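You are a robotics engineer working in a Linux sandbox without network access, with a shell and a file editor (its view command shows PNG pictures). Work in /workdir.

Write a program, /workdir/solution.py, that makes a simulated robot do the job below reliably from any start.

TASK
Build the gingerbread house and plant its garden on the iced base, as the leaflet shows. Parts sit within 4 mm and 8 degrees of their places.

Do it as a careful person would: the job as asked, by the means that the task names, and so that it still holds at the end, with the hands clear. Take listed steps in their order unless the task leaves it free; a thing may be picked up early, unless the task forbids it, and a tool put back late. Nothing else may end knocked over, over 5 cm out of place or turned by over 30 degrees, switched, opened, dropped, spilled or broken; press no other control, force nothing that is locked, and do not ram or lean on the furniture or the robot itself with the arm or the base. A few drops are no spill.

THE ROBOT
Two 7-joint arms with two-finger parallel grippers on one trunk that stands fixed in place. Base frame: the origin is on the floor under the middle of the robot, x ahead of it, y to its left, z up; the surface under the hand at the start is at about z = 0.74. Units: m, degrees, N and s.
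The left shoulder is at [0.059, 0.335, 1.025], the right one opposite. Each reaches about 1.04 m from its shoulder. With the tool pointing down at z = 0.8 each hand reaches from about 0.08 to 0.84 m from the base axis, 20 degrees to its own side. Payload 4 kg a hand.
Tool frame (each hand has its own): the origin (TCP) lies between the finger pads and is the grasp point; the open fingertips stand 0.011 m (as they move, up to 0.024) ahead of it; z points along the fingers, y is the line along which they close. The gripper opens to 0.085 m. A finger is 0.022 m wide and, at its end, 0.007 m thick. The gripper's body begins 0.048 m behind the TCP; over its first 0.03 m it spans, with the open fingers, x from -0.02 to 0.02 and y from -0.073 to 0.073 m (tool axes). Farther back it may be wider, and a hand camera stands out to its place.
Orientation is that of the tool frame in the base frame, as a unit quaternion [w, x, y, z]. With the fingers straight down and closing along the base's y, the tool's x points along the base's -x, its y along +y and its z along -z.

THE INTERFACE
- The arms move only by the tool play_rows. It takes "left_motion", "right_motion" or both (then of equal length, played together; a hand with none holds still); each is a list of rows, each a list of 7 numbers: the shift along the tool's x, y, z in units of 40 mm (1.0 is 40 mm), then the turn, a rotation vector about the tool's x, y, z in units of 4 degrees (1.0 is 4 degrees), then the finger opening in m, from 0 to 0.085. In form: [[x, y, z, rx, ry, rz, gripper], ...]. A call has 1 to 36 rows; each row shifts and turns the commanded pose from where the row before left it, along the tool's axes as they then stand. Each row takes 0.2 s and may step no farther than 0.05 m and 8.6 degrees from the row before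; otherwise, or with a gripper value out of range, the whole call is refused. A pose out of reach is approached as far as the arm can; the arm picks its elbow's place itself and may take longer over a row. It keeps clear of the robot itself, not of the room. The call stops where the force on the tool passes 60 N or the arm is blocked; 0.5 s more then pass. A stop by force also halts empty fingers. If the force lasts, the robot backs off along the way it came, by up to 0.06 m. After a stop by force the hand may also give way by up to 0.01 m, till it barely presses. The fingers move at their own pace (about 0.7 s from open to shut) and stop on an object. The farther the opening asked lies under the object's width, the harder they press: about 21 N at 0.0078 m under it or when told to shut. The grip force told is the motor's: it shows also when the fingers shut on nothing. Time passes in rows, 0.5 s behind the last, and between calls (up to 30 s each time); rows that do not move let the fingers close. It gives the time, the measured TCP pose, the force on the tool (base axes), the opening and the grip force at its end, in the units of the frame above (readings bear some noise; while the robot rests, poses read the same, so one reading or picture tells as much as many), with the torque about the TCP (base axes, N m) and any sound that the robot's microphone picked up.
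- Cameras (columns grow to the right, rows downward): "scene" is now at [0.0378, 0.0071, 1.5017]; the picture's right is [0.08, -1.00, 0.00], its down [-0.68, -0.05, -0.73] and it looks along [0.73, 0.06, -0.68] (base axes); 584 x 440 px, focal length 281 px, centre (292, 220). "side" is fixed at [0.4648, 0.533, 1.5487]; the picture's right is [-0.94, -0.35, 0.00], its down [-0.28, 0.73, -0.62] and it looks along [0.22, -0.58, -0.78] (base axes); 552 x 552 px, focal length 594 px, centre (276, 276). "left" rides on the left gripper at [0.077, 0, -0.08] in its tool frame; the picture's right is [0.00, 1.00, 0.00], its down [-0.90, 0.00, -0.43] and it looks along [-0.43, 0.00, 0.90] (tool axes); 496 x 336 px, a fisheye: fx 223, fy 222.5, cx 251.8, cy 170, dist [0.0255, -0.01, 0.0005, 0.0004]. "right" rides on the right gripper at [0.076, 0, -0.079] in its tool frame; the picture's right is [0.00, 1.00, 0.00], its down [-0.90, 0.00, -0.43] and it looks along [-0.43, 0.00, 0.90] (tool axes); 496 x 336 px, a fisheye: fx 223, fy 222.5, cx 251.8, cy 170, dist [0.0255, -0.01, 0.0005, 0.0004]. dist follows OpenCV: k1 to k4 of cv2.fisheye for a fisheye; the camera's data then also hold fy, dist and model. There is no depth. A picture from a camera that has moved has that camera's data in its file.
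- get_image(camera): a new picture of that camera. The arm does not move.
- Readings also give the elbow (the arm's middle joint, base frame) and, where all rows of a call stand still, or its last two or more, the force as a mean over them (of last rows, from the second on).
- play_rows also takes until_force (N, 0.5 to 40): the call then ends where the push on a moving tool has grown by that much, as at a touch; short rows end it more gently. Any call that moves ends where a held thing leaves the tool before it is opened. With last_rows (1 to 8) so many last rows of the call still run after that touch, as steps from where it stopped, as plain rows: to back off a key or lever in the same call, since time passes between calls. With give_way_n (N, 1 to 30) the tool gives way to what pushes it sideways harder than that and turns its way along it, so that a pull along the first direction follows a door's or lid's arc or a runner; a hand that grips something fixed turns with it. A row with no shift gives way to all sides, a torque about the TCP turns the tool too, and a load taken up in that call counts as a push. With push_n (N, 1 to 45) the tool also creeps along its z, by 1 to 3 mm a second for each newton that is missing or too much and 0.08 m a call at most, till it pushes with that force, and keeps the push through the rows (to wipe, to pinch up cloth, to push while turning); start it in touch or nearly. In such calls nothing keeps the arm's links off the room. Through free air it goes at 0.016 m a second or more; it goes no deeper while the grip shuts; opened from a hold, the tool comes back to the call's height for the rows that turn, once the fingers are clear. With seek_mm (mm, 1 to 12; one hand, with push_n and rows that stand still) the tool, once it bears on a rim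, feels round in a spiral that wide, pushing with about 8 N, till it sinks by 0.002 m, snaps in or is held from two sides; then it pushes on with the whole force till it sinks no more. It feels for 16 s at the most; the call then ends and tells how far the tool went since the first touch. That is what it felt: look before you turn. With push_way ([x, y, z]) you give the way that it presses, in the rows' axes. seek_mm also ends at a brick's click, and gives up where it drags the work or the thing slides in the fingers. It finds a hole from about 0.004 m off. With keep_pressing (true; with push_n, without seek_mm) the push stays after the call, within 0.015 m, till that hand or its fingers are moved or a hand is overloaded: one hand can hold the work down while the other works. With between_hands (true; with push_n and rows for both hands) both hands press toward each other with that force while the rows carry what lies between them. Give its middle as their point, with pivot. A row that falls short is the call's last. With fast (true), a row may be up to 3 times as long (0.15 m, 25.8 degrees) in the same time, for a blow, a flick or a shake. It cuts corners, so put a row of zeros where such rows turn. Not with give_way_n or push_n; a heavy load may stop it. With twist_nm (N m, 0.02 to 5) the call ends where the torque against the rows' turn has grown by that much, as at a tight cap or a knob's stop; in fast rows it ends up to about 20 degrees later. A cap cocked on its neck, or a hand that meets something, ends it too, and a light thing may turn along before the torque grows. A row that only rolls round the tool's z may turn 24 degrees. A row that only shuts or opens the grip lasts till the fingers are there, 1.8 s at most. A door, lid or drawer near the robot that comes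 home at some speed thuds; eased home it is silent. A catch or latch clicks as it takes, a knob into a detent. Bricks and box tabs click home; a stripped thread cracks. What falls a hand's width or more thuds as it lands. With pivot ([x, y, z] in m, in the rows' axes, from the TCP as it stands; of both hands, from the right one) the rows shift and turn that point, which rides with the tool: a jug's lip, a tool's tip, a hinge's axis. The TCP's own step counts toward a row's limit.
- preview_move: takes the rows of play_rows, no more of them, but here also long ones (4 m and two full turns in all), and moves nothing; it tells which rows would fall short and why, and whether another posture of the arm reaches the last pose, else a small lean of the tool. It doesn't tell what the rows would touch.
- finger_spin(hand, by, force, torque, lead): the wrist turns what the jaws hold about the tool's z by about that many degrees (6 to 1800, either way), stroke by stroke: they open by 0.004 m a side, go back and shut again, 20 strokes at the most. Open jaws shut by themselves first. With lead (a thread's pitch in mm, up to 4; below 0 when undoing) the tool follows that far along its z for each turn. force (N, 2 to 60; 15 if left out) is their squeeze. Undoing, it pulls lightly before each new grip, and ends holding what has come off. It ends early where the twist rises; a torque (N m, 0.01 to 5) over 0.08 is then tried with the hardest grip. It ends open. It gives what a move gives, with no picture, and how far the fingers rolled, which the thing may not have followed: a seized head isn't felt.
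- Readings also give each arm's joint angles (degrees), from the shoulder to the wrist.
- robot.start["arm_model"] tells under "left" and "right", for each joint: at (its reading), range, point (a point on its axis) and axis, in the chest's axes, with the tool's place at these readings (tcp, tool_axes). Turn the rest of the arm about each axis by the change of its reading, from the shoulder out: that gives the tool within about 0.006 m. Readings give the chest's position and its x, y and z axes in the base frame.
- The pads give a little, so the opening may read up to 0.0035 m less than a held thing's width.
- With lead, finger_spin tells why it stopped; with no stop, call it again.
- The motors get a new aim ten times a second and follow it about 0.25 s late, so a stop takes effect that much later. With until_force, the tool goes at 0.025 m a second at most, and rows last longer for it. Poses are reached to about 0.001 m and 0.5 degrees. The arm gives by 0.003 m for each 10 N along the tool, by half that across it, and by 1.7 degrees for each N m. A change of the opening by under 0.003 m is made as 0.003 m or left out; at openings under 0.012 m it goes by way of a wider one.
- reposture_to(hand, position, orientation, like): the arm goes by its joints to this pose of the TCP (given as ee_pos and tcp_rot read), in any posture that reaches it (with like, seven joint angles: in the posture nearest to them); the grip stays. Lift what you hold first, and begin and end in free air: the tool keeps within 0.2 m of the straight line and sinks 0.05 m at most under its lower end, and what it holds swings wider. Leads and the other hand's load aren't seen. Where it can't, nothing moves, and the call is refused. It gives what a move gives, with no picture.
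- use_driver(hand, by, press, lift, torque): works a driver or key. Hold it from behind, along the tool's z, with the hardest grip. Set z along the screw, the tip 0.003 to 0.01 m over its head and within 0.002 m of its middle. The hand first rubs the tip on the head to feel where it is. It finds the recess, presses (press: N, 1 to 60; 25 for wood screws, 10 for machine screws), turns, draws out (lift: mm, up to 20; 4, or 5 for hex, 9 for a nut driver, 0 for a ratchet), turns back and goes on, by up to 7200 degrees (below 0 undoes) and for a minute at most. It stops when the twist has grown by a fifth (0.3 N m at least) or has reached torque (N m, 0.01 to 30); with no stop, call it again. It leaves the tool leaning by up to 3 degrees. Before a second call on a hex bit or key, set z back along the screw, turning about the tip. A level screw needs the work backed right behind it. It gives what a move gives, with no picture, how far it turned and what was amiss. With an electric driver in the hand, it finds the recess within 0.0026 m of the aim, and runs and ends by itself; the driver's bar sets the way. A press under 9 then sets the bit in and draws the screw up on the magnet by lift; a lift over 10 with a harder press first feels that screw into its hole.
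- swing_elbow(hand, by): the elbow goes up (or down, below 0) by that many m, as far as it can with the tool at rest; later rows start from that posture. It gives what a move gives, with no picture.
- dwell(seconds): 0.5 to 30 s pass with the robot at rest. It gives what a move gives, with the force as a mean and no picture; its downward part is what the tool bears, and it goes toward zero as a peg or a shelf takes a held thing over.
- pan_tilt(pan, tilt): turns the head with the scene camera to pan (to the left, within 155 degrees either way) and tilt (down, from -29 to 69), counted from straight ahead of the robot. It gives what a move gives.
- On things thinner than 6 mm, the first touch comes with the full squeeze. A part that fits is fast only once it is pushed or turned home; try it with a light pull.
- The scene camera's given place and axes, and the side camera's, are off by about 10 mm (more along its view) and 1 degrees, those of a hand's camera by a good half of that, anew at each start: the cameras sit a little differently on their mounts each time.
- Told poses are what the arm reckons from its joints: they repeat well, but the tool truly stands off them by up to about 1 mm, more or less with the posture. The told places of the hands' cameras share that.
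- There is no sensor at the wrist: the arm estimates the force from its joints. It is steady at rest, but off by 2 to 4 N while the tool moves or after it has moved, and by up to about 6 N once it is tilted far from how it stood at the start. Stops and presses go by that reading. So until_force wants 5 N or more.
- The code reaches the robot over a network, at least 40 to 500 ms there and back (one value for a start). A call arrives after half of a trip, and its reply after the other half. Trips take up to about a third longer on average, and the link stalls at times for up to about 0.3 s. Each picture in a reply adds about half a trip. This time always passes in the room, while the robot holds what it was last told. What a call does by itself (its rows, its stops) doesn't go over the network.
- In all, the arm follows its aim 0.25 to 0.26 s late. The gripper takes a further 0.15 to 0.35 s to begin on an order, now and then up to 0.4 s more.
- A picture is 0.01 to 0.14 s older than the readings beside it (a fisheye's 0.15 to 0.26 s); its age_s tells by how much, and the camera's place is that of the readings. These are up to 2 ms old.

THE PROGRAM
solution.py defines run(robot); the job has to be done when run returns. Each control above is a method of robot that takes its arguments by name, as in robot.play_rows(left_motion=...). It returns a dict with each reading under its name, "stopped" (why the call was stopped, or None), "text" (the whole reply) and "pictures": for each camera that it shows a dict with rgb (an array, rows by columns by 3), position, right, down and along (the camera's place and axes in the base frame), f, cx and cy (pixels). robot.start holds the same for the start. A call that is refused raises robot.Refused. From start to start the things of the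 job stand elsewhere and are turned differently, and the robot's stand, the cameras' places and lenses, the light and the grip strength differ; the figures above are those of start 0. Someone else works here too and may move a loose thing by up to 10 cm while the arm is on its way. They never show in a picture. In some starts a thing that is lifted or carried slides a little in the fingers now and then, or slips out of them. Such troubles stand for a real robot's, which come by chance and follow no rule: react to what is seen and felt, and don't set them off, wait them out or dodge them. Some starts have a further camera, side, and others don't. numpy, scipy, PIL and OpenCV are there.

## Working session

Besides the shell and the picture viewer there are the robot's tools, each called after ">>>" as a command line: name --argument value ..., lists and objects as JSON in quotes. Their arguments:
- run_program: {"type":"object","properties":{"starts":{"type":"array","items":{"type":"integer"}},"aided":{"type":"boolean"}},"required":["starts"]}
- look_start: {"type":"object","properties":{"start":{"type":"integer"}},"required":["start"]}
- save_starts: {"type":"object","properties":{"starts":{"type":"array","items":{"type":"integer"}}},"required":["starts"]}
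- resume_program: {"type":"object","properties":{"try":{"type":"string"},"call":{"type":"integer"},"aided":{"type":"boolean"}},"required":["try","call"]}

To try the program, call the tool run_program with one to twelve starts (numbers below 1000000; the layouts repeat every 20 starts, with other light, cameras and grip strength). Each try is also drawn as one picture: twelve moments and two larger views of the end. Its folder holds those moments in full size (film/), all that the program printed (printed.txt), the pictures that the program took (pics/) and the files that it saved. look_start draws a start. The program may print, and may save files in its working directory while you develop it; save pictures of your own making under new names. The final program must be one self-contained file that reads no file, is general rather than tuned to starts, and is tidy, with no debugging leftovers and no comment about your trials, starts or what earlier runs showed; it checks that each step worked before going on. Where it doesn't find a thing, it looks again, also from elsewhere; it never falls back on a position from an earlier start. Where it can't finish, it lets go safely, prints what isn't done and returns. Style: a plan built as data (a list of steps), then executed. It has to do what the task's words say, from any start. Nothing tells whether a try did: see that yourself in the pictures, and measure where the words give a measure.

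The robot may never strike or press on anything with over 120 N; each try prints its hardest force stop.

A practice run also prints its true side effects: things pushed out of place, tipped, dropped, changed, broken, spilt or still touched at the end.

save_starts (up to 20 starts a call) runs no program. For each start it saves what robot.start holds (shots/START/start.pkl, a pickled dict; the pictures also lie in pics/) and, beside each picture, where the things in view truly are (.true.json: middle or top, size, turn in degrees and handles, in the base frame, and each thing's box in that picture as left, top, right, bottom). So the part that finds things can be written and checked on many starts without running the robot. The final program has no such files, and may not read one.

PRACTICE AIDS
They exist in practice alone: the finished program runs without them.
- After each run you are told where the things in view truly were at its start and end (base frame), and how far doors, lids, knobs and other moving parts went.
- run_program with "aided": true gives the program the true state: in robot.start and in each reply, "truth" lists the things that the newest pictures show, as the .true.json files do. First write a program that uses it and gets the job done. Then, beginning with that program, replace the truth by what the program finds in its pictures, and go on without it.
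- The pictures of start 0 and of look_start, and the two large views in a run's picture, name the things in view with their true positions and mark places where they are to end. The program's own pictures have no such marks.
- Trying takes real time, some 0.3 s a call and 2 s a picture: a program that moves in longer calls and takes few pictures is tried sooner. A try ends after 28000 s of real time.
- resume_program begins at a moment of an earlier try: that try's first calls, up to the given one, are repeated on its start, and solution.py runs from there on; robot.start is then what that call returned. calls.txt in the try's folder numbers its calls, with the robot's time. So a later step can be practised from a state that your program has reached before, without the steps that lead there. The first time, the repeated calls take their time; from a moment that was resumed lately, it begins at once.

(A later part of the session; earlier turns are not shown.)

>>> resume_program --try "035_start138" --call 392

```text
start 138: the program ran to its end; ended at 640 s after 3 calls; force stops 0; side effects: none; picture: runs/037_start138/film.png
truly, at the start (base frame, m): gingerbread wall middle [0.723, 0.235, 0.773], turned -90.0 degrees; gingerbread gable middle [0.793, 0.235, 0.792], turned -90.0 degrees; gingerbread roof middle [0.648, 0.235, 0.759], turned 0.0 degrees; gingerbread wall middle [0.723, -0.255, 0.773], turned -90.0 degrees; gingerbread gable middle [0.793, -0.255, 0.792], turned -90.0 degrees; gingerbread roof middle [0.648, -0.255, 0.759], turned 0.0 degrees; peppermint stick middle [0.799, -0.01, 0.764], turned 0.0 degrees; sugar tree middle [0.568, 0.155, 0.78], turned -90.0 degrees; sugar tree middle [0.568, 0.251, 0.78], turned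 -90.0 degrees; sugar tree middle [0.568, -0.25, 0.78], turned -90.0 degrees; orange lollipop middle [0.568, 0.203, 0.78], turned -90.0 degrees; orange lollipop middle [0.568, -0.31, 0.78], turned -90.0 degrees; red toadstool middle [0.568, 0.299, 0.771], turned -90.0 degrees; red toadstool middle [0.568, -0.19, 0.771], turned -90.0 degrees; iced base middle [0.653, -0.01, 0.759], turned -90.0 degrees; green work board middle [0.683, -0.01, 0.752], turned -90.0 degrees
truly, at the end (base frame, m): gingerbread wall middle [0.653, 0.03, 0.789], turned 180.0 degrees; gingerbread gable middle [0.613, -0.011, 0.808], turned -90.0 degrees; gingerbread roof middle [0.652, 0.024, 0.842], turned 90.0 degrees; gingerbread wall middle [0.653, -0.05, 0.789], turned 0.0 degrees; gingerbread gable middle [0.693, -0.011, 0.808], turned -90.0 degrees; gingerbread roof middle [0.652, -0.046, 0.842], turned -90.0 degrees; peppermint stick middle [0.799, -0.01, 0.764], turned 0.0 degrees; sugar tree middle [0.568, 0.155, 0.78], turned -90.0 degrees; sugar tree middle [0.568, 0.251, 0.78], turned -90.0 degrees; sugar tree middle [0.568, -0.25, 0.78], turned -90.0 degrees; orange lollipop middle [0.568, 0.203, 0.78], turned -90.0 degrees; orange lollipop middle [0.568, -0.31, 0.78], turned -90.0 degrees; red toadstool middle [0.568, 0.299, 0.771], turned -90.0 degrees; red toadstool middle [0.568, -0.19, 0.771], turned -90.0 degrees; green work board middle [0.683, -0.01, 0.752], turned -90.0 degrees; iced base middle [0.653, -0.01, 0.759], turned -90.0 degrees
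time: 634.1
left_ee_pos: [0.4787, 0.3592, 1.0016]
left_tcp_rot: [-0.002, -0.002, 1.0, 0.0]
left_ft_force: [0.3, -0.1, 1.7]
left_wrist_torque: [0.08, -0.09, 0.06]
left_grip_width: 0.0599
left_grip_force: 0.0
left_joint angles: [-35.3, 23.7, -44.8, 92.5, 17.4, 71.2, 166.9]
left_elbow: [0.1909, 0.4309, 1.4121]
right_ee_pos: [0.7346, -0.0203, 0.8851]
right_tcp_rot: [-0.099, 0.676, 0.701, 0.206]
right_ft_force: [-0.7, -0.9, 1.5]
right_wrist_torque: [0.03, -0.05, 0.25]
right_grip_width: 0.0596
right_grip_force: 0.0
right_joint angles: [8.2, 59.2, -21.5, 48.5, -3.3, 58.2, 76.3]
right_elbow: [0.417, -0.2839, 1.2421]
right joints allow a turn about the tool's z of: [270.0, -110.0]
chest position: [0.0, -0.0001, 1.0248]
chest axes: [[1.0, 0.0, 0.0], [0.0, 1.0, 0.0], [0.0, 0.0, 1.0]]
head pan, tilt: [0.0, 48.0]
[[0.4787, 0.3592, 1.0016], [-0.002, -0.002, 1.0, 0.0], [0.7347, -0.0205, 0.8855], [-0.098, 0.676, 0.701, 0.206]]
[[0.4787, 0.3592, 1.0016], [-0.002, -0.002, 1.0, 0.0], [0.7347, -0.0204, 0.8855], [-0.098, 0.676, 0.701, 0.206]]
[[0.4787, 0.3592, 1.0016], [-0.002, -0.002, 1.0, 0.0], [0.7347, -0.0204, 0.8855], [-0.098, 0.676, 0.701, 0.206]]
```

```bash
cd /workdir && cat src/a_geom.py src/b_kit.py
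```

```text
"""Builds the gingerbread house and plants its garden on the iced base.

Each hand camera is calibrated on the holes in the base. The parts are found by their colours and outlines,
taken with a light grip, lowered into their seats by touch and looked at again before the next step.
"""
import itertools
import math
from contextlib import suppress
from dataclasses import dataclass

import cv2
import numpy as np
from scipy.optimize import least_squares
from scipy.spatial import ConvexHull
from scipy.spatial.transform import Rotation

MM = 0.001
UP = np.array([0.0, 0.0, 1.0])


class Trouble(Exception):
    """A step cannot be carried on with."""


class Dropped(Trouble):
    """The part has left the fingers."""


# ---------------------------------------------------------------- poses (4 x 4 matrices)

def shift(x=0.0, y=0.0, z=0.0):
    pose = np.eye(4)
    pose[:3, 3] = x, y, z
    return pose


def turn(x=0.0, y=0.0, z=0.0):
    """A turn by this rotation vector, in degrees."""
    pose = np.eye(4)
    pose[:3, :3] = cv2.Rodrigues(np.radians([x, y, z], dtype=float))[0]
    return pose


def at(x, y, z=0, yaw=0):
    """A level pose, in mm and degrees."""
    return shift(x * MM, y * MM, z * MM) @ turn(z=yaw)


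def twist(v):
    """A pose from six numbers: a shift in mm and a rotation vector in degrees."""
    return shift(*(np.asarray(v[:3]) * MM)) @ turn(*v[3:6])


def untwist(pose):
    return np.r_[pose[:3, 3] / MM, Rotation.from_matrix(pose[:3, :3]).as_rotvec(degrees=True)]


def between(a, b):
    """Pose b as seen from pose a."""
    return np.linalg.inv(a) @ b


def carry(pose, points):
    return points @ pose[:3, :3].T + pose[:3, 3]


def raised(pose, height):
    return shift(z=height) @ pose


def swung(pose, pivot, rotation):
    """The pose turned about a point by a rotation vector (degrees, base axes)."""
    return shift(*pivot) @ turn(*rotation) @ shift(*-pivot) @ pose


def apart(a, b):
    """The level distance between two poses."""
    return np.linalg.norm((a - b)[:2, 3])


def heading(pose):
    return math.degrees(math.atan2(pose[1, 0], pose[0, 0]))


DOWN = turn(y=180)  # fingers down, closing along y, hand camera on the -x side


# ---------------------------------------------------------------- the kit (mm unless scaled by MM)

TABLE = 0.74
BASE_SIZE = np.array([190, 240]) * MM
# The base's frame lies in the middle of its top, with x along the ridge of the house.
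TREE_HOLES = [(60, 96.5), (60, -97), (0, -97)]
LOLLIPOP_HOLES = [(-78, -30), (-78, 30)]
TOADSTOOL_HOLES = [(-20, 96.5), (-70, -90)]
HOLES = np.array([(x, y, 0) for x, y in TREE_HOLES + LOLLIPOP_HOLES + TOADSTOOL_HOLES]) * MM


class Piece:
    """A convex bit of a part, all of one colour."""

    def __init__(self, colour, corners):
        self.colour = colour
        self.corners = np.array(corners, float) * MM
        self.faces = np.unique(ConvexHull(self.corners).equations.round(7), axis=0)

    def gap(self, points):
        """About how far the points lie outside the piece."""
        return (points @ self.faces[:, :3].T + self.faces[:, 3]).max(-1)


def plate(outline, thickness=6):
    """A piece of upright gingerbread with this outline in x and z."""
    return Piece("brown", [(x, side * thickness / 2, z) for x, z in outline for side in (-1, 1)])


def oblong(x0, x1, z0, z1):
    return [(x0, z0), (x1, z0), (x1, z1), (x0, z1)]


def ring(radius, count=16):
    return [(radius * math.cos(a), radius * math.sin(a)) for a in np.arange(count) * 2 * math.pi / count]


def lathed(colour, profile):
    """A round piece from its (radius, height) profile."""
    return Piece(colour, [(x, y, z) for radius, z in profile for x, y in ring(radius)])


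def mirrored(*outlines):
    return [plate([(side * x, z) for x, z in outline]) for outline in outlines for side in (-1, 1)]


@dataclass
class Grasp:
    height: float        # of the point that the fingers aim at, above the part's origin
    width: float         # of the part there
    ask: float           # the opening that holds it without crushing it
    opening: float       # with which the fingers come down
    entry: float         # how far above its seat it is still clear of everything
    inside: float = 8    # a touch lower than this above its seat shows that it has gone in
    lean: float = 0      # of the hand, in the plane of the fingers' pads (degrees)
    back: float = 0      # how far the TCP stays behind that point
    let_go: float = -1   # how far above its seat it is let go
    carry: float = 176   # the height of the TCP over the base at which it clears the house

    @property
    def thin(self):
        """Whether it is a plate, which bears only a light squeeze and so slides when it meets something."""
        return self.width < 10

    @property
    def hold(self):
        """The tool's pose in the part's frame."""
        return shift(z=self.height * MM) @ DOWN @ turn(y=self.lean) @ shift(z=-self.back * MM)

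    def slid(self, v):
        """A small movement of the part about the grasped point (mm and degrees)."""
        return shift(z=self.height * MM) @ twist(v) @ shift(z=-self.height * MM)

    def withdrawn(self, tool, distance):
        """The tool's pose, drawn back along the upright axis of the part between its fingers."""
        return tool @ between(self.hold, raised(self.hold, distance))


@dataclass(eq=False)
class Kind:
    name: str
    count: int
    shape: list
    grasp: Grasp
    rest: float          # the height of its origin before it is used, from the top of the base
    slices: tuple        # the heights on it at which it is searched for
    spin: int = None     # the axis, if any, about which it looks the same from all sides
    cover: tuple = ()    # pale pieces and holders, which only hide some of its outline
    fallen: tuple = ()   # the heights of its origin, if it can be taken again as it lies after a fall
    echoes: tuple = ()   # the shifts along its x after which it looks nearly the same


RAILS = [Piece("wood", [(x, side * y, z) for x in (-32, 32) for y in (3.3, 10) for z in (-1, 11)]) for side in (-1, 1)]
BANDS = [Piece(("red", "white")[k % 2], [(x, *yz) for x in (10 * k - 55, 10 * k - 45) for yz in ring(6)])
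         for k in range(11)]
BALL = [(10 * math.sin(a), 36 + 10 * math.cos(a)) for a in np.linspace(0.2, 2.94, 9)]

WALL = Kind("wall", 2,
            [plate(oblong(-54.5, 54.5, 0, 25)), plate(oblong(-36.5, 36.5, 0, 50)),
             *mirrored(oblong(43.5, 54.5, 0, 50))],
            Grasp(height=45, width=6, ask=5.3, opening=28, entry=16, inside=3),
            rest=-16, slices=(20, 44, 58), cover=RAILS)
GABLE = Kind("gable", 2,
             [plate([(-54.5, 26), (54.5, 26), (54.5, 49.5), (0, 87.5), (-54.5, 49.5)]),
              plate(oblong(-36.5, 36.5, 0, 50)),
              *mirrored(oblong(43.5, 54.5, 0, 49.5), [(50, 45), (60.2, 56), (66, 52.7), (54.5, 37.5)])],
             Grasp(height=68, width=6, ask=5.3, opening=28, entry=58, lean=12),
             rest=-16, slices=(20, 44, 72), cover=RAILS)
ROOF = Kind("roof", 2,
            [plate(oblong(-32.2, 32.2, 0, 5), 109.5), lathed("red", [(9, 5), (9, 15), (7.5, 20), (5, 24)])],
            Grasp(height=31, width=17.5, ask=14.5, opening=35, entry=20, inside=4, carry=138),
            rest=-16, slices=(4, 16), fallen=(-20, -8, 0))
STICK = Kind("stick", 1, BANDS[::2],
             Grasp(height=0, width=12, ask=9.1, opening=26, entry=20, lean=25, back=21.5, let_go=3, carry=142),
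             rest=0, slices=(2,), spin=0, cover=BANDS[1::2], fallen=(-18, -10, 6), echoes=(-20, 20))
TREE = Kind("tree", 3, [lathed("green", [(10.3, 3), (8, 18.5), (4.8, 33), (0.7, 45.7)])],
            Grasp(height=26.5, width=22, ask=19, opening=36, entry=23),
            rest=0, slices=(10, 22), spin=2)
LOLLIPOP = Kind("lollipop", 2, [lathed("orange", BALL)],
                Grasp(height=36, width=19.5, ask=16.5, opening=36, entry=23, lean=-15, back=12),
                rest=0, slices=(36,), spin=2)
TOADSTOOL = Kind("toadstool", 2, [lathed("red", [(9.7, 12), (11.5, 15.5), (10.5, 20.5), (8.3, 25), (3.5, 28)])],
                 Grasp(height=30, width=20.7, ask=17.7, opening=36, entry=23),
                 rest=0, slices=(19,), spin=2)
KINDS = [GABLE, WALL, ROOF, STICK, TREE, LOLLIPOP, TOADSTOOL]


@dataclass(eq=False)
class Part:
    kind: Kind
    pose: np.ndarray
    share: float = 1.0    # how well the pictures bore it out
    astray: bool = False  # whether it had been lost, and so may lie askew or on another level

    def overlaps(self, other):
        points = np.array([piece.corners.mean(0) for piece in other.kind.shape])
        points = carry(between(self.pose, other.pose), points)
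        return any(piece.gap(points).min() < 3 * MM for piece in self.kind.shape)
```

```bash
cd /workdir && cat src/c_view.py
```

```text
# ---------------------------------------------------------------- pictures

# Where each colour fades in and out, in red against green and in blue against green.
COLOURS = dict(brown=[(0.24, 0.38, 0.62, 0.78), (-0.85, -0.65, -0.24, -0.1)],
               red=[(0.3, 0.6, 3, 4), (-0.36, -0.2, 0.2, 0.4)],
               orange=[(-0.3, -0.1, 3, 4), (-4, -3, -0.75, -0.5)],
               green=[(-4, -3, -0.5, -0.28), (-4, -3, -0.35, -0.15)])


class View:
    """One picture and the place that it was taken from."""

    def __init__(self, picture):
        self.rgb = np.ascontiguousarray(picture["rgb"], dtype=np.uint8)
        self.focal = np.array([picture["f"], picture.get("fy", picture["f"])], float)
        self.centre = np.array([picture["cx"], picture["cy"]], float)
        self.fisheye = np.array(picture["dist"], float) if picture.get("model") == "fisheye" else None
        u, _, vt = np.linalg.svd(np.array([picture[k] for k in ("right", "down", "along")], float).T)
        self.told = shift(*picture["position"])
        self.told[:3, :3] = u @ vt
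        self.pose = self.told
        self.white = np.zeros(2)
        self.open = np.zeros(self.rgb.shape[:2], np.uint8)  # where the picture shows the room
        self.open[2:-2, 2:-2] = 1
        if self.fisheye is not None:
            rows, columns = np.indices(self.open.shape)
            self.open[np.hypot(columns - self.centre[0], rows - self.centre[1]) > 0.47 * len(columns[0])] = 0
        self.maps = {}

    def project(self, points):
        x, y, z = np.moveaxis((points - self.pose[:3, 3]) @ self.pose[:3, :3], -1, 0)
        if self.fisheye is None:
            scale = 1 / np.maximum(z, 1e-3)
        else:
            radius = np.maximum(np.hypot(x, y), 1e-9)
            angle = np.minimum(np.arctan2(radius, z), 1.5)
            scale = angle * np.polyval([*self.fisheye[::-1], 1], angle ** 2) / radius
        return np.stack([x * scale, y * scale], -1) * self.focal + self.centre

    @staticmethod
    def sample(image, pixels):
        """The image's values at pixels given as an array of rows x columns x 2."""
        return cv2.remap(image, pixels.astype(np.float32), None, cv2.INTER_LINEAR)

    def hide(self, bodies):
        """Leaves out what these convex bodies (the hand's own fingers) cover."""
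        for corners in bodies:
            hull = cv2.convexHull(self.project(corners).round().astype(np.int32))
            cv2.fillConvexPoly(self.open, hull, 0)

    def chroma(self):
        """Red and blue against green, as logarithms, so that shade hardly changes them."""
        logs = np.log(cv2.GaussianBlur(self.rgb.astype(np.float32), (0, 0), 0.6) + 4)
        return logs[..., [0, 2]] - logs[..., 1:2] - self.white.astype(np.float32)

    def colour(self, name):
        """How much each pixel looks like this colour, from 0 to 1."""
        if name not in self.maps:
            ramps = [np.interp(channel, limits, [0, 1, 1, 0])
                     for channel, limits in zip(np.moveaxis(self.chroma(), -1, 0), COLOURS[name])]
            self.maps[name] = np.minimum(*ramps).astype(np.float32)
        return self.maps[name]


def level_grid(frame, half_x, half_y, step):
    """Points on the frame's x-y plane, as rows (y) x columns (x) x 3."""
    x, y = np.meshgrid(np.arange(-half_x, half_x + step / 2, step), np.arange(-half_y, half_y + step / 2, step))
    return carry(frame, np.stack([x, y, np.zeros_like(x)], -1))


# ---------------------------------------------------------------- the iced base

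def spot_base(view):
    """The middle of the white slab on the green board, roughly, or None."""
    step = 4 * MM
    view.white = np.median(view.chroma(), axis=(0, 1))
    grid = level_grid(shift(0.65, 0, TABLE + 0.024), 0.45, 0.7, step)
    pixels = view.project(grid)
    red, blue = np.moveaxis(view.sample(view.chroma(), pixels), -1, 0)
    light = view.sample(view.rgb, pixels).min(-1)
    green = (red < -0.12) & (blue < -0.03) & (light > 15)
    _, labels, stats, _ = cv2.connectedComponentsWithStats(
        cv2.morphologyEx(green.astype(np.uint8), cv2.MORPH_OPEN, np.ones((3, 3))))
    patches = 1 + np.flatnonzero(stats[1:, cv2.CC_STAT_AREA] * step ** 2 > 0.003)
    if not len(patches):
        return None
    board = np.zeros(green.shape, np.uint8)
    cv2.fillConvexPoly(board, cv2.convexHull(cv2.findNonZero(np.isin(labels, patches).astype(np.uint8))), 1)
    pale = (board > 0) & ~green & (np.hypot(red, blue) < 0.22) & (light > 40)
    pale = cv2.morphologyEx(pale.astype(np.uint8), cv2.MORPH_OPEN, np.ones((3, 3)))
    for outline in sorted(cv2.findContours(pale, cv2.RETR_EXTERNAL, cv2.CHAIN_APPROX_SIMPLE)[0],
                          key=cv2.contourArea, reverse=True):
        (column, row), sides, _ = cv2.minAreaRect(outline)
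        if np.all(np.abs(np.sort(sides) * step - BASE_SIZE) < 0.045):
            return grid[round(row), round(column)]
    return None


def find_holes(view, base, margin):
    """The middles of the dark, hole-sized spots on white, as points in the base's top plane."""
    grid = level_grid(base, *(BASE_SIZE / 2 + margin), 0.4 * MM)
    pixels = view.project(grid)
    light = cv2.GaussianBlur(view.sample(view.rgb[..., 2].astype(np.float32), pixels), (0, 0), 1)
    depth = 1 - light / (cv2.morphologyEx(light, cv2.MORPH_CLOSE, np.ones((33, 33))) + 1)
    deepest = cv2.dilate(depth, np.ones((33, 33)))
    _, labels, stats, _ = cv2.connectedComponentsWithStats(
        ((depth > 0.45 * deepest) & (deepest > 0.15)).astype(np.uint8))
    shown = view.sample(view.open, pixels)
    spots = []
    for label, (left, top, wide, high, area) in enumerate(stats):
        short, long = sorted((wide, high))
        if label and max(8, 0.7 * long) < short and long < 26 and area > 0.66 * short * long:
            box = np.s_[max(top - 6, 0):top + high + 6, max(left - 6, 0):left + wide + 6]
            if shown[box].all():
                spots.append(grid[box][labels[box] == label].mean(0))
    return np.reshape(spots, (-1, 3))


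def match_holes(spots):
    """The base's pose that puts most of its holes on the spots, and how many that is."""
    best, most = None, 0
    for i, j in itertools.permutations(range(len(spots)), 2):
        seen = spots[j] - spots[i]
        for a, b in itertools.combinations(HOLES, 2):
            scale = np.linalg.norm(seen) / np.linalg.norm(b - a)
            if abs(scale - 1) < 0.12 and np.linalg.norm(b - a) > 0.1:
                yaw = turn(z=math.degrees(math.atan2(seen[1], seen[0]) - math.atan2(*(b - a)[1::-1])))
                pose = shift(*(spots[i] - scale * yaw[:3, :3] @ a)) @ yaw
                gaps = np.linalg.norm(carry(pose, scale * HOLES)[:, None] - spots, axis=2).min(1)
                score = np.maximum(0, 1 - (gaps / 0.01) ** 2).sum()
                if score > most:
                    best, most = pose, score
    return best, most


def adjust(sightings, mount, base):
    """The camera mount and base pose that explain the sightings (view, hole, pixel) best."""
    def unpack(v):
        return mount @ twist(v[:6]), base @ twist([*v[6:9], 0, 0, v[9]])

    def misses(v):
        new_mount, new_base = unpack(v)
        for view, _, _ in sightings:
            view.pose = view.told @ new_mount
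        return np.concatenate([(view.project(carry(new_base, holes)) - pixels).ravel() / 0.3
                               for view, holes, pixels in sightings]
                              + [untwist(new_mount) / [6, 6, 10, 0.7, 0.7, 0.7], v[8:9] / 10])

    result = least_squares(misses, np.zeros(10), loss="soft_l1")
    return *unpack(result.x), 0.3 * np.median(np.abs(result.fun))


def colour_cast(views, base):
    """The chroma that the white icing has in these pictures."""
    samples = []
    for view in views:
        pixels = view.project(level_grid(base, *(BASE_SIZE / 2 - 0.01), 5 * MM))
        rgb = view.sample(view.rgb, pixels)
        usable = (rgb.max(-1) < 250) & (rgb.min(-1) > 70) & (view.sample(view.open, pixels) > 0)
        samples.append(view.sample(view.chroma(), pixels)[usable] + view.white)
    return np.median(np.concatenate(samples), 0)


# ---------------------------------------------------------------- finding and measuring parts

SEARCH_STEP = 2.5 * MM


def match_colour(views, kind, colour, grid, normal, yaws):
    """For each yaw and grid point, how well one colour of the part would fit there."""
    patch = level_grid(np.eye(4), 0.08, 0.08, SEARCH_STEP)
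    heights = np.array(kind.slices) * MM
    gaps = np.min([[piece.gap(patch + height * UP) for height in heights]
                   for piece in kind.shape if piece.colour == colour], 0)
    inside, outside = gaps < 0, (gaps > 4 * MM) & (gaps < 11 * MM)
    scores = np.zeros((len(yaws), *grid.shape[:2]), np.float32)
    for height, kernel in zip(heights, np.float32(inside / inside.sum() - outside / outside.sum())):
        votes, voters = 0, 0.3
        for view in views:
            pixels = view.project(grid + height * normal)
            shown = view.sample(view.open, pixels) * (np.linalg.norm(grid - view.pose[:3, 3], axis=2) < 0.36)
            votes, voters = votes + view.sample(view.colour(colour), pixels) * shown, voters + shown
        for score, yaw in zip(scores, yaws):
            spin = cv2.getRotationMatrix2D(((len(kernel) - 1) / 2,) * 2, -yaw, 1)
            score += cv2.filter2D(np.float32(votes / voters), -1, cv2.warpAffine(kernel, spin, kernel.shape))
    return scores


def search(views, kind, level, count=6):
    """Likely poses of a part whose origin lies in this frame's x-y plane, the best first."""
    grid = level_grid(level, 0.24, 0.46, SEARCH_STEP)
    yaws = [0] if kind.spin == 2 else range(0, 180, 9)
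    colours = {piece.colour for piece in kind.shape}
    scores = np.prod([match_colour(views, kind, colour, grid, level[:3, 2], yaws).clip(0) for colour in colours], 0)
    best = scores.max(0) ** (1 / len(colours))
    peaks = np.argwhere((best == cv2.dilate(best, np.ones((11, 11)))) & (best > 0.15))
    return [shift(*(grid[i, j] - level[:3, 3])) @ level @ turn(z=yaws[scores[:, i, j].argmax()])
            for i, j in sorted(peaks, key=lambda peak: -best[tuple(peak)])[:count]]


def outline(view, kind, pose, others):
    """For each piece: its colour, and the points and outward ways of its outline that can be seen."""
    eye = between(pose, view.pose)[:3, 3]
    bodies = [(piece, piece.faces) for piece in [*kind.shape, *kind.cover]]
    bodies += [(piece, piece.faces @ between(other.pose, pose)) for other in others for piece in other.kind.shape]
    for piece in kind.shape:
        rays = piece.corners - eye
        axes = np.linalg.svd(rays.mean(0, keepdims=True))[2]
        flat = rays @ axes[1:].T / np.abs(rays @ axes[:1].T) * view.focal[0]
        loop = cv2.convexHull(np.float32(flat), returnPoints=False).ravel()
        loop = np.r_[loop, loop[0]]
        lengths = np.r_[0, np.cumsum(np.linalg.norm(np.diff(flat[loop], axis=0), axis=1))]
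        marks = np.interp(np.arange(1, lengths[-1], 2.5), lengths, np.arange(len(lengths)))
        a, b = rays[loop[marks.astype(int)]], rays[loop[marks.astype(int) + 1]]
        points = a + (b - a) * (marks % 1)[:, None]
        ways = np.cross(a, b)
        ways /= -np.sign(ways @ rays.mean(0))[:, None] * np.linalg.norm(ways, axis=1, keepdims=True)
        seen = np.ones(len(points), bool)
        for body, faces in bodies:
            if body is not piece or faces is not piece.faces:
                slope = (points + 0.4 * MM * ways) @ faces[:, :3].T
                cross = -(faces[:, :3] @ eye + faces[:, 3]) / np.where(slope == 0, 1e-12, slope)
                enter, leave = np.where(slope < 0, cross, 0).max(1), np.where(slope >= 0, cross, 9).min(1)
                seen &= (enter > leave) | ((enter > 0.985) & (body.colour != piece.colour))
        if seen.any():
            yield piece.colour, points[seen] + eye, ways[seen]


def find_edges(view, kind, pose, others, span):
    """Outline points, their outward ways in the picture, and the pixels where the colour ends."""
    for colour, points, ways in outline(view, kind, pose, others):
        pixels = view.project(carry(pose, points))
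        ways = view.project(carry(pose, points + MM * ways)) - pixels
        scale = np.linalg.norm(ways, axis=1, keepdims=True)
        ways /= scale
        reach = math.ceil(2 * max(2.5, span * np.median(scale)))
        offsets = np.arange(-reach - 3, reach + 4) / 2
        line = pixels[:, None] + offsets[:, None] * ways[:, None]
        profile, shown = view.sample(view.colour(colour), line), view.sample(view.open, line)
        fall = cv2.filter2D(profile, -1, np.float32([[1, 1, 1, 0, -1, -1, -1]]) / 3)[:, 2:-2]
        fall *= cv2.erode(shown, np.ones((1, 7)))[:, 2:-2]
        offsets = offsets[2:-2]
        best = 1 + (fall * np.exp(-2 * (offsets / reach) ** 2))[:, 1:-1].argmax(1)
        before, peak, after = (fall[np.arange(len(best)), best + k] for k in (-1, 0, 1))
        offset = offsets[best] + np.clip((after - before) / (4 * np.maximum(2 * peak - before - after, 1e-3)), -1, 1)
        usable = shown[:, reach - 1:reach + 8].all(1)
        if usable.any():
            yield (points[usable], ways[usable], (pixels + offset[:, None] * ways)[usable], peak[usable] > 0.3)


def end_shift(view, kind, pose, others):
    """How many pixels the far end of a plate that is seen edge-on lies from where it ought to."""
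    shifts = [np.inf]
    for points, ways, pixels, found in find_edges(view, kind, pose, others, 8):
        misses = np.linalg.norm(pixels - view.project(carry(pose, points)), axis=1)
        shifts.extend(np.where(found, misses, np.inf)[np.abs(ways[:, 1]) > 0.8])
    return np.percentile(shifts, 40, method="nearest")


@dataclass
class Fit:
    pose: np.ndarray
    change: np.ndarray  # from the guess, in mm and degrees
    share: float = 0.0  # of the outline in view, how much lies on an edge of the right colour
    points: int = 0

    @property
    def good(self):
        return self.share > 0.5 and self.points >= 15


def fit(views, kind, guess, slack, others=(), spans=(6, 4, 2.5, 1.5, 1.5)):
    """Moves the part's outline onto the edges in the pictures.

    slack says how far off the guess may be (mm and degrees, in the part's axes at its grasp), spans how
    far an edge is looked for in each round (mm), and others are the parts that stand nearby.
    """
    slack = np.r_[slack, 0.5]
    if kind.spin is not None:
        slack[3 + kind.spin] = 0.01
    v = np.zeros(7)  # the last number is how far blur draws the edges in, in pixels
    for span in spans:
        start = guess @ kind.grasp.slid(v)
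        edges = [(view, *edge) for view in views for edge in find_edges(view, kind, start, others, span)]
        if not edges:
            return Fit(guess, np.zeros(6))
        found = np.concatenate([edge[-1] for edge in edges])

        def misses(v):
            pose = guess @ kind.grasp.slid(v)
            return np.concatenate([((view.project(carry(pose, points)) - pixels) * ways).sum(1)
                                   for view, points, ways, pixels, _ in edges]) - 0.4 - v[6]

        miss = misses(v)
        slopes = np.transpose([(misses(v + 0.1 * unit) - miss) / 0.1 for unit in np.eye(7)])
        step = np.zeros(7)
        for softness in (span, 0.7 * span, 0.5 * span):
            weights = found / (1 + ((miss + slopes @ step) / softness) ** 2)
            step = -np.linalg.solve(slopes.T * weights @ slopes + np.diag(slack ** -2.0),
                                    slopes.T @ (weights * miss) + v / slack ** 2)
        v += step
    return Fit(guess @ kind.grasp.slid(v), v[:6], np.mean(found & (np.abs(misses(v)) < 1.2)), len(found))


def best_fit(views, kind, guess, *settings):
    """Like fit, but makes sure that a striped part has not been matched a stripe off."""
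    seen = fit(views, kind, guess, *settings)
    rivals = [fit(views, kind, seen.pose @ at(x, 0), *settings) for x in kind.echoes]
    return max([seen, *rivals], key=lambda other: other.share + 0.04 * (other is seen))


def find_parts(views, kind, levels, others, astray, expected=None):
    """The parts of this kind that the pictures show, the surest first: the expected one, and any new ones."""
    def new(part):
        return not any(other.overlaps(part) for other in others)

    def measure(guess):
        nearest = sorted(views, key=lambda view: apart(view.pose, guess))[:4]
        beside = [other for other in others if apart(other.pose, guess) < 0.12]
        seen = best_fit(nearest, kind, guess, [6, 6, 0.7, 0.3, 0.3, 8], beside)
        if astray and kind.fallen:
            askew = best_fit(nearest, kind, guess, [8] * 6, beside, (10, 8, 6, 4, 2.5, 1.5, 1.5))
            seen = askew if askew.share > max(0.6, seen.share + 0.1) else seen
            if seen.points < 60:
                return []
        return [Part(kind, seen.pose, seen.share, astray)] if seen.good else []

    guesses = [guess for level in levels for guess in search(views, kind, level) if new(Part(kind, guess))]
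    likely = [part for guess in guesses for part in measure(guess) if new(part)]
    if expected is not None:
        likely += measure(expected)
    parts = []
    for part in sorted(likely, key=lambda part: -part.share):
        if not any(surer.overlaps(part) for surer in parts):
            parts.append(part)
    return parts
```

```bash
cd /workdir && cat src/d_arm.py
```

```text
# ---------------------------------------------------------------- one arm

LOOK_HEIGHT = 0.125  # of the TCP over the base, at which empty fingers clear the finished house


def finger_bodies(width):
    """Convex bodies, in the tool's frame, that enclose the fingers at this opening."""
    gap, tip = width / MM / 2, 24 - 13 * (width / 0.085) ** 2.3
    sections = [[(gap - 0.5, tip), (gap + 8, tip), (gap + 8, tip - 40), (gap - 0.5, tip - 40)],
                [(gap + 4, tip - 18), (gap + 14, tip - 22), (gap + 24, tip - 44), (gap, tip - 44)],
                [(gap + 3, tip - 42), (gap + 26, tip - 42), (70, -66), (70, -75), (14, -75), (14, -56)]]
    bodies = [[(x, side * y, z) for y, z in section for x in (-half, half)]
              for section, half in zip(sections, (11, 12, 19)) for side in (-1, 1)]
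    palm = [(x, y, z) for x in (-25, 25) for y in (-40, 40) for z in (-52, -75)]
    return [np.array(corners) * MM for corners in [*bodies, palm]]


class Arm:
    WRIST = 0.31    # from the TCP back to the wrist
    REACH = 0.72    # from the shoulder to the wrist, with a little to spare
    WIDE = 0.085

    def __init__(self, robot, name):
        self.robot, self.name = robot, name
        self.side = 1 if name == "left" else -1
        self.shoulder = np.array([0.059, 0.335 * self.side, 1.025])
        self.mount = np.eye(4)  # how the hand camera sits off its told place
        self.white = np.zeros(2)  # the hand camera's colour cast
        self.base = None  # the iced base's pose, as this arm measures it
        self.holding = None  # the grasp with which a part is held
        self.taken_at = None  # the tool's pose when it was taken
        self.read(robot.start)
        self.aim = self.tool
        self.opening = min(self.width, self.WIDE)

    def read(self, reply):
        w, x, y, z = reply[f"{self.name}_tcp_rot"]
        self.tool = shift(*reply[f"{self.name}_ee_pos"])
        self.tool[:3, :3] = Rotation.from_quat([x, y, z, w]).as_matrix()
        self.width = reply[f"{self.name}_grip_width"]
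        self.squeeze = reply[f"{self.name}_grip_force"]
        self.stopped = reply["stopped"]
        if self.holding and self.squeeze < 0.7:
            self.holding, self.aim = None, self.tool
            raise Dropped("the part slipped out of the fingers")

    def play(self, rows, **options):
        self.read(self.robot.play_rows(**{f"{self.name}_motion": rows}, **options))

    def rest(self):
        self.read(self.robot.dwell(seconds=0.5))

    def look(self):
        self.rest()
        view = View(self.robot.get_image(camera=self.name)["pictures"][self.name])
        view.pose, view.white = view.told @ self.mount, self.white
        view.hide([carry(self.tool, body) for body in finger_bodies(self.width)])
        return view

    def attitude(self, pose):
        """The hand's lean from straight down, and its heading within the wrist's range of roll."""
        axis = np.cross(pose[:3, 2], UP)
        size = np.linalg.norm(axis)
        lean = axis * math.degrees(math.atan2(size, -pose[2, 2])) / max(size, 1e-9)
        yaw = heading(turn(*-lean) @ pose @ DOWN)
        return np.r_[lean[:2], self.side * ((self.side * yaw + 30) % 360 - 30)]

    def line(self, start, end, step):
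        """Poses from start to end, rolling the way round that the wrist allows."""
        first = self.attitude(start)
        change, way = self.attitude(end) - first, end[:3, 3] - start[:3, 3]
        count = max(1, math.ceil(max(np.linalg.norm(way) / step, np.linalg.norm(change) / 7.5)))
        poses = []
        for t in np.arange(1, count + 1) / count:
            lean_x, lean_y, yaw = first + t * change
            poses.append(shift(*(start[:3, 3] + t * way)) @ turn(lean_x, lean_y) @ turn(z=yaw) @ DOWN)
        return poses

    def move(self, *stations, step=0.04, **options):
        """Goes straight through the stations; tells whether the last one was reached."""
        poses = [self.aim]
        for station in stations:
            poses += self.line(poses[-1], station, step)
        for first in range(0, len(poses) - 1, 36):
            leg = poses[first:first + 37]
            self.play([[*map(float, untwist(between(a, b)) / [40, 40, 40, 4, 4, 4]), self.opening]
                       for a, b in zip(leg, leg[1:])], **options)
            miss = untwist(between(leg[-1], self.tool))
            if self.stopped or np.linalg.norm(miss[:3]) > 4 or np.linalg.norm(miss[3:]) > 2:
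                self.aim = self.tool
                return False
        self.aim = poses[-1]
        return True

    def settle(self, pose):
        """Goes to a pose nearby and takes out what is left of the error."""
        for _ in range(4):
            if not np.allclose(self.aim, pose):
                self.move(pose, step=0.01)
            self.rest()
            miss = (self.tool - pose)[:3, 3]
            if np.linalg.norm(miss * [1, 1, 0.5]) < 0.35 * MM:
                break
            self.aim = shift(*(0.7 * miss)) @ self.aim

    def lower(self, pose, step=0.005, force=6):
        """Goes slowly to the pose and stops at a touch; tells how high above it the tool ends."""
        self.move(pose, step=step, until_force=force)
        self.rest()
        return (self.tool - pose)[2, 3]

    def travel(self, pose, height, via=None):
        """Goes up to the height, across to above the pose (or above via), and down to the pose."""
        def above(station):
            lifted = raised(station, max(0.0, height - station[2, 3]))
            out = lifted[:3, 3] - self.WRIST * lifted[:3, 2] - self.shoulder
            span = math.sqrt(max(self.REACH ** 2 - out[2] ** 2, 0.1))
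            return shift(*(out[:2] * min(0.0, span / np.hypot(*out[:2]) - 1))) @ lifted

        if not self.move(above(self.aim), above(pose if via is None else via), pose):
            if self.stopped or not self.move(pose):
                raise Trouble(f"the {self.name} arm did not get to {pose[:3, 3].round(3)}")

    def lean_into_reach(self, pose, pivot, axis=None):
        """Leans the pose about a level axis through the pivot, no more than the reach asks."""
        if axis is None:
            axis = np.cross(UP, pivot - self.shoulder)
        for degrees in sorted(np.arange(-30, 30.5, 0.5), key=abs):
            leant = swung(pose, pivot, degrees * axis / np.linalg.norm(axis))
            if np.linalg.norm(leant[:3, 3] - self.WRIST * leant[:3, 2] - self.shoulder) < self.REACH:
                return leant
        raise Trouble(f"{pivot.round(3)} is out of the {self.name} arm's reach")

    def fingers(self, opening):
        self.opening = float(opening)
        self.play([[0, 0, 0, 0, 0, 0, self.opening]])

    def grip(self, grasp):
        """Closes on a part, and tells whether it is held.

        The fingers stop a little short of a thin plate now and then, so they try from several openings.
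        """
        for attempt in range(14):
            if attempt or grasp.thin:
                self.fingers((grasp.width + (4, 6.4, 10.4, 4.4, 5.2, 7.3, 3.2)[attempt % 7]) * MM)
            self.fingers(grasp.ask * MM)
            self.rest()
            if self.squeeze > 2:
                if abs(self.width / MM - grasp.width) < 3:
                    self.holding, self.taken_at = grasp, self.aim
                break
        return self.holding is not None

    def let_go(self, grasp):
        """Opens the fingers, a little at first, and draws them clear of the part."""
        self.holding = None
        for gap in (4, 14):
            self.fingers((grasp.width + gap) * MM)
        self.move(grasp.withdrawn(self.aim, 0.055), step=0.015)

    def put_back(self):
        """Sets the held part down where it was taken from."""
        grasp = self.holding
        above = grasp.withdrawn(self.taken_at, 0.03)
        self.travel(above, self.base[2, 3] + grasp.carry * MM)
        self.settle(above)
        self.lower(self.taken_at, step=0.0015)
        self.let_go(grasp)

    def park(self):
        home = shift(0.48, 0.36 * self.side, 1.0) @ DOWN
        if not np.allclose(self.aim, home):
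            self.travel(home, 0.95)

    def over_base(self, pose, margin=0.0):
        return bool(np.all(np.abs(between(self.base, pose)[:2, 3]) < BASE_SIZE / 2 + margin))

    def viewpoint(self, target, distance, yaw=0.0, lean=(0.0, 0.0)):
        """A pose from which the hand camera sees the target clear of the fingers."""
        pose = (shift(*target) @ turn(lean[0] * self.side, lean[1]) @ turn(z=yaw * self.side) @ DOWN
                @ shift(0.17 * distance - 0.077, 0, 0.08 - distance))
        return self.lean_into_reach(pose, target)
```

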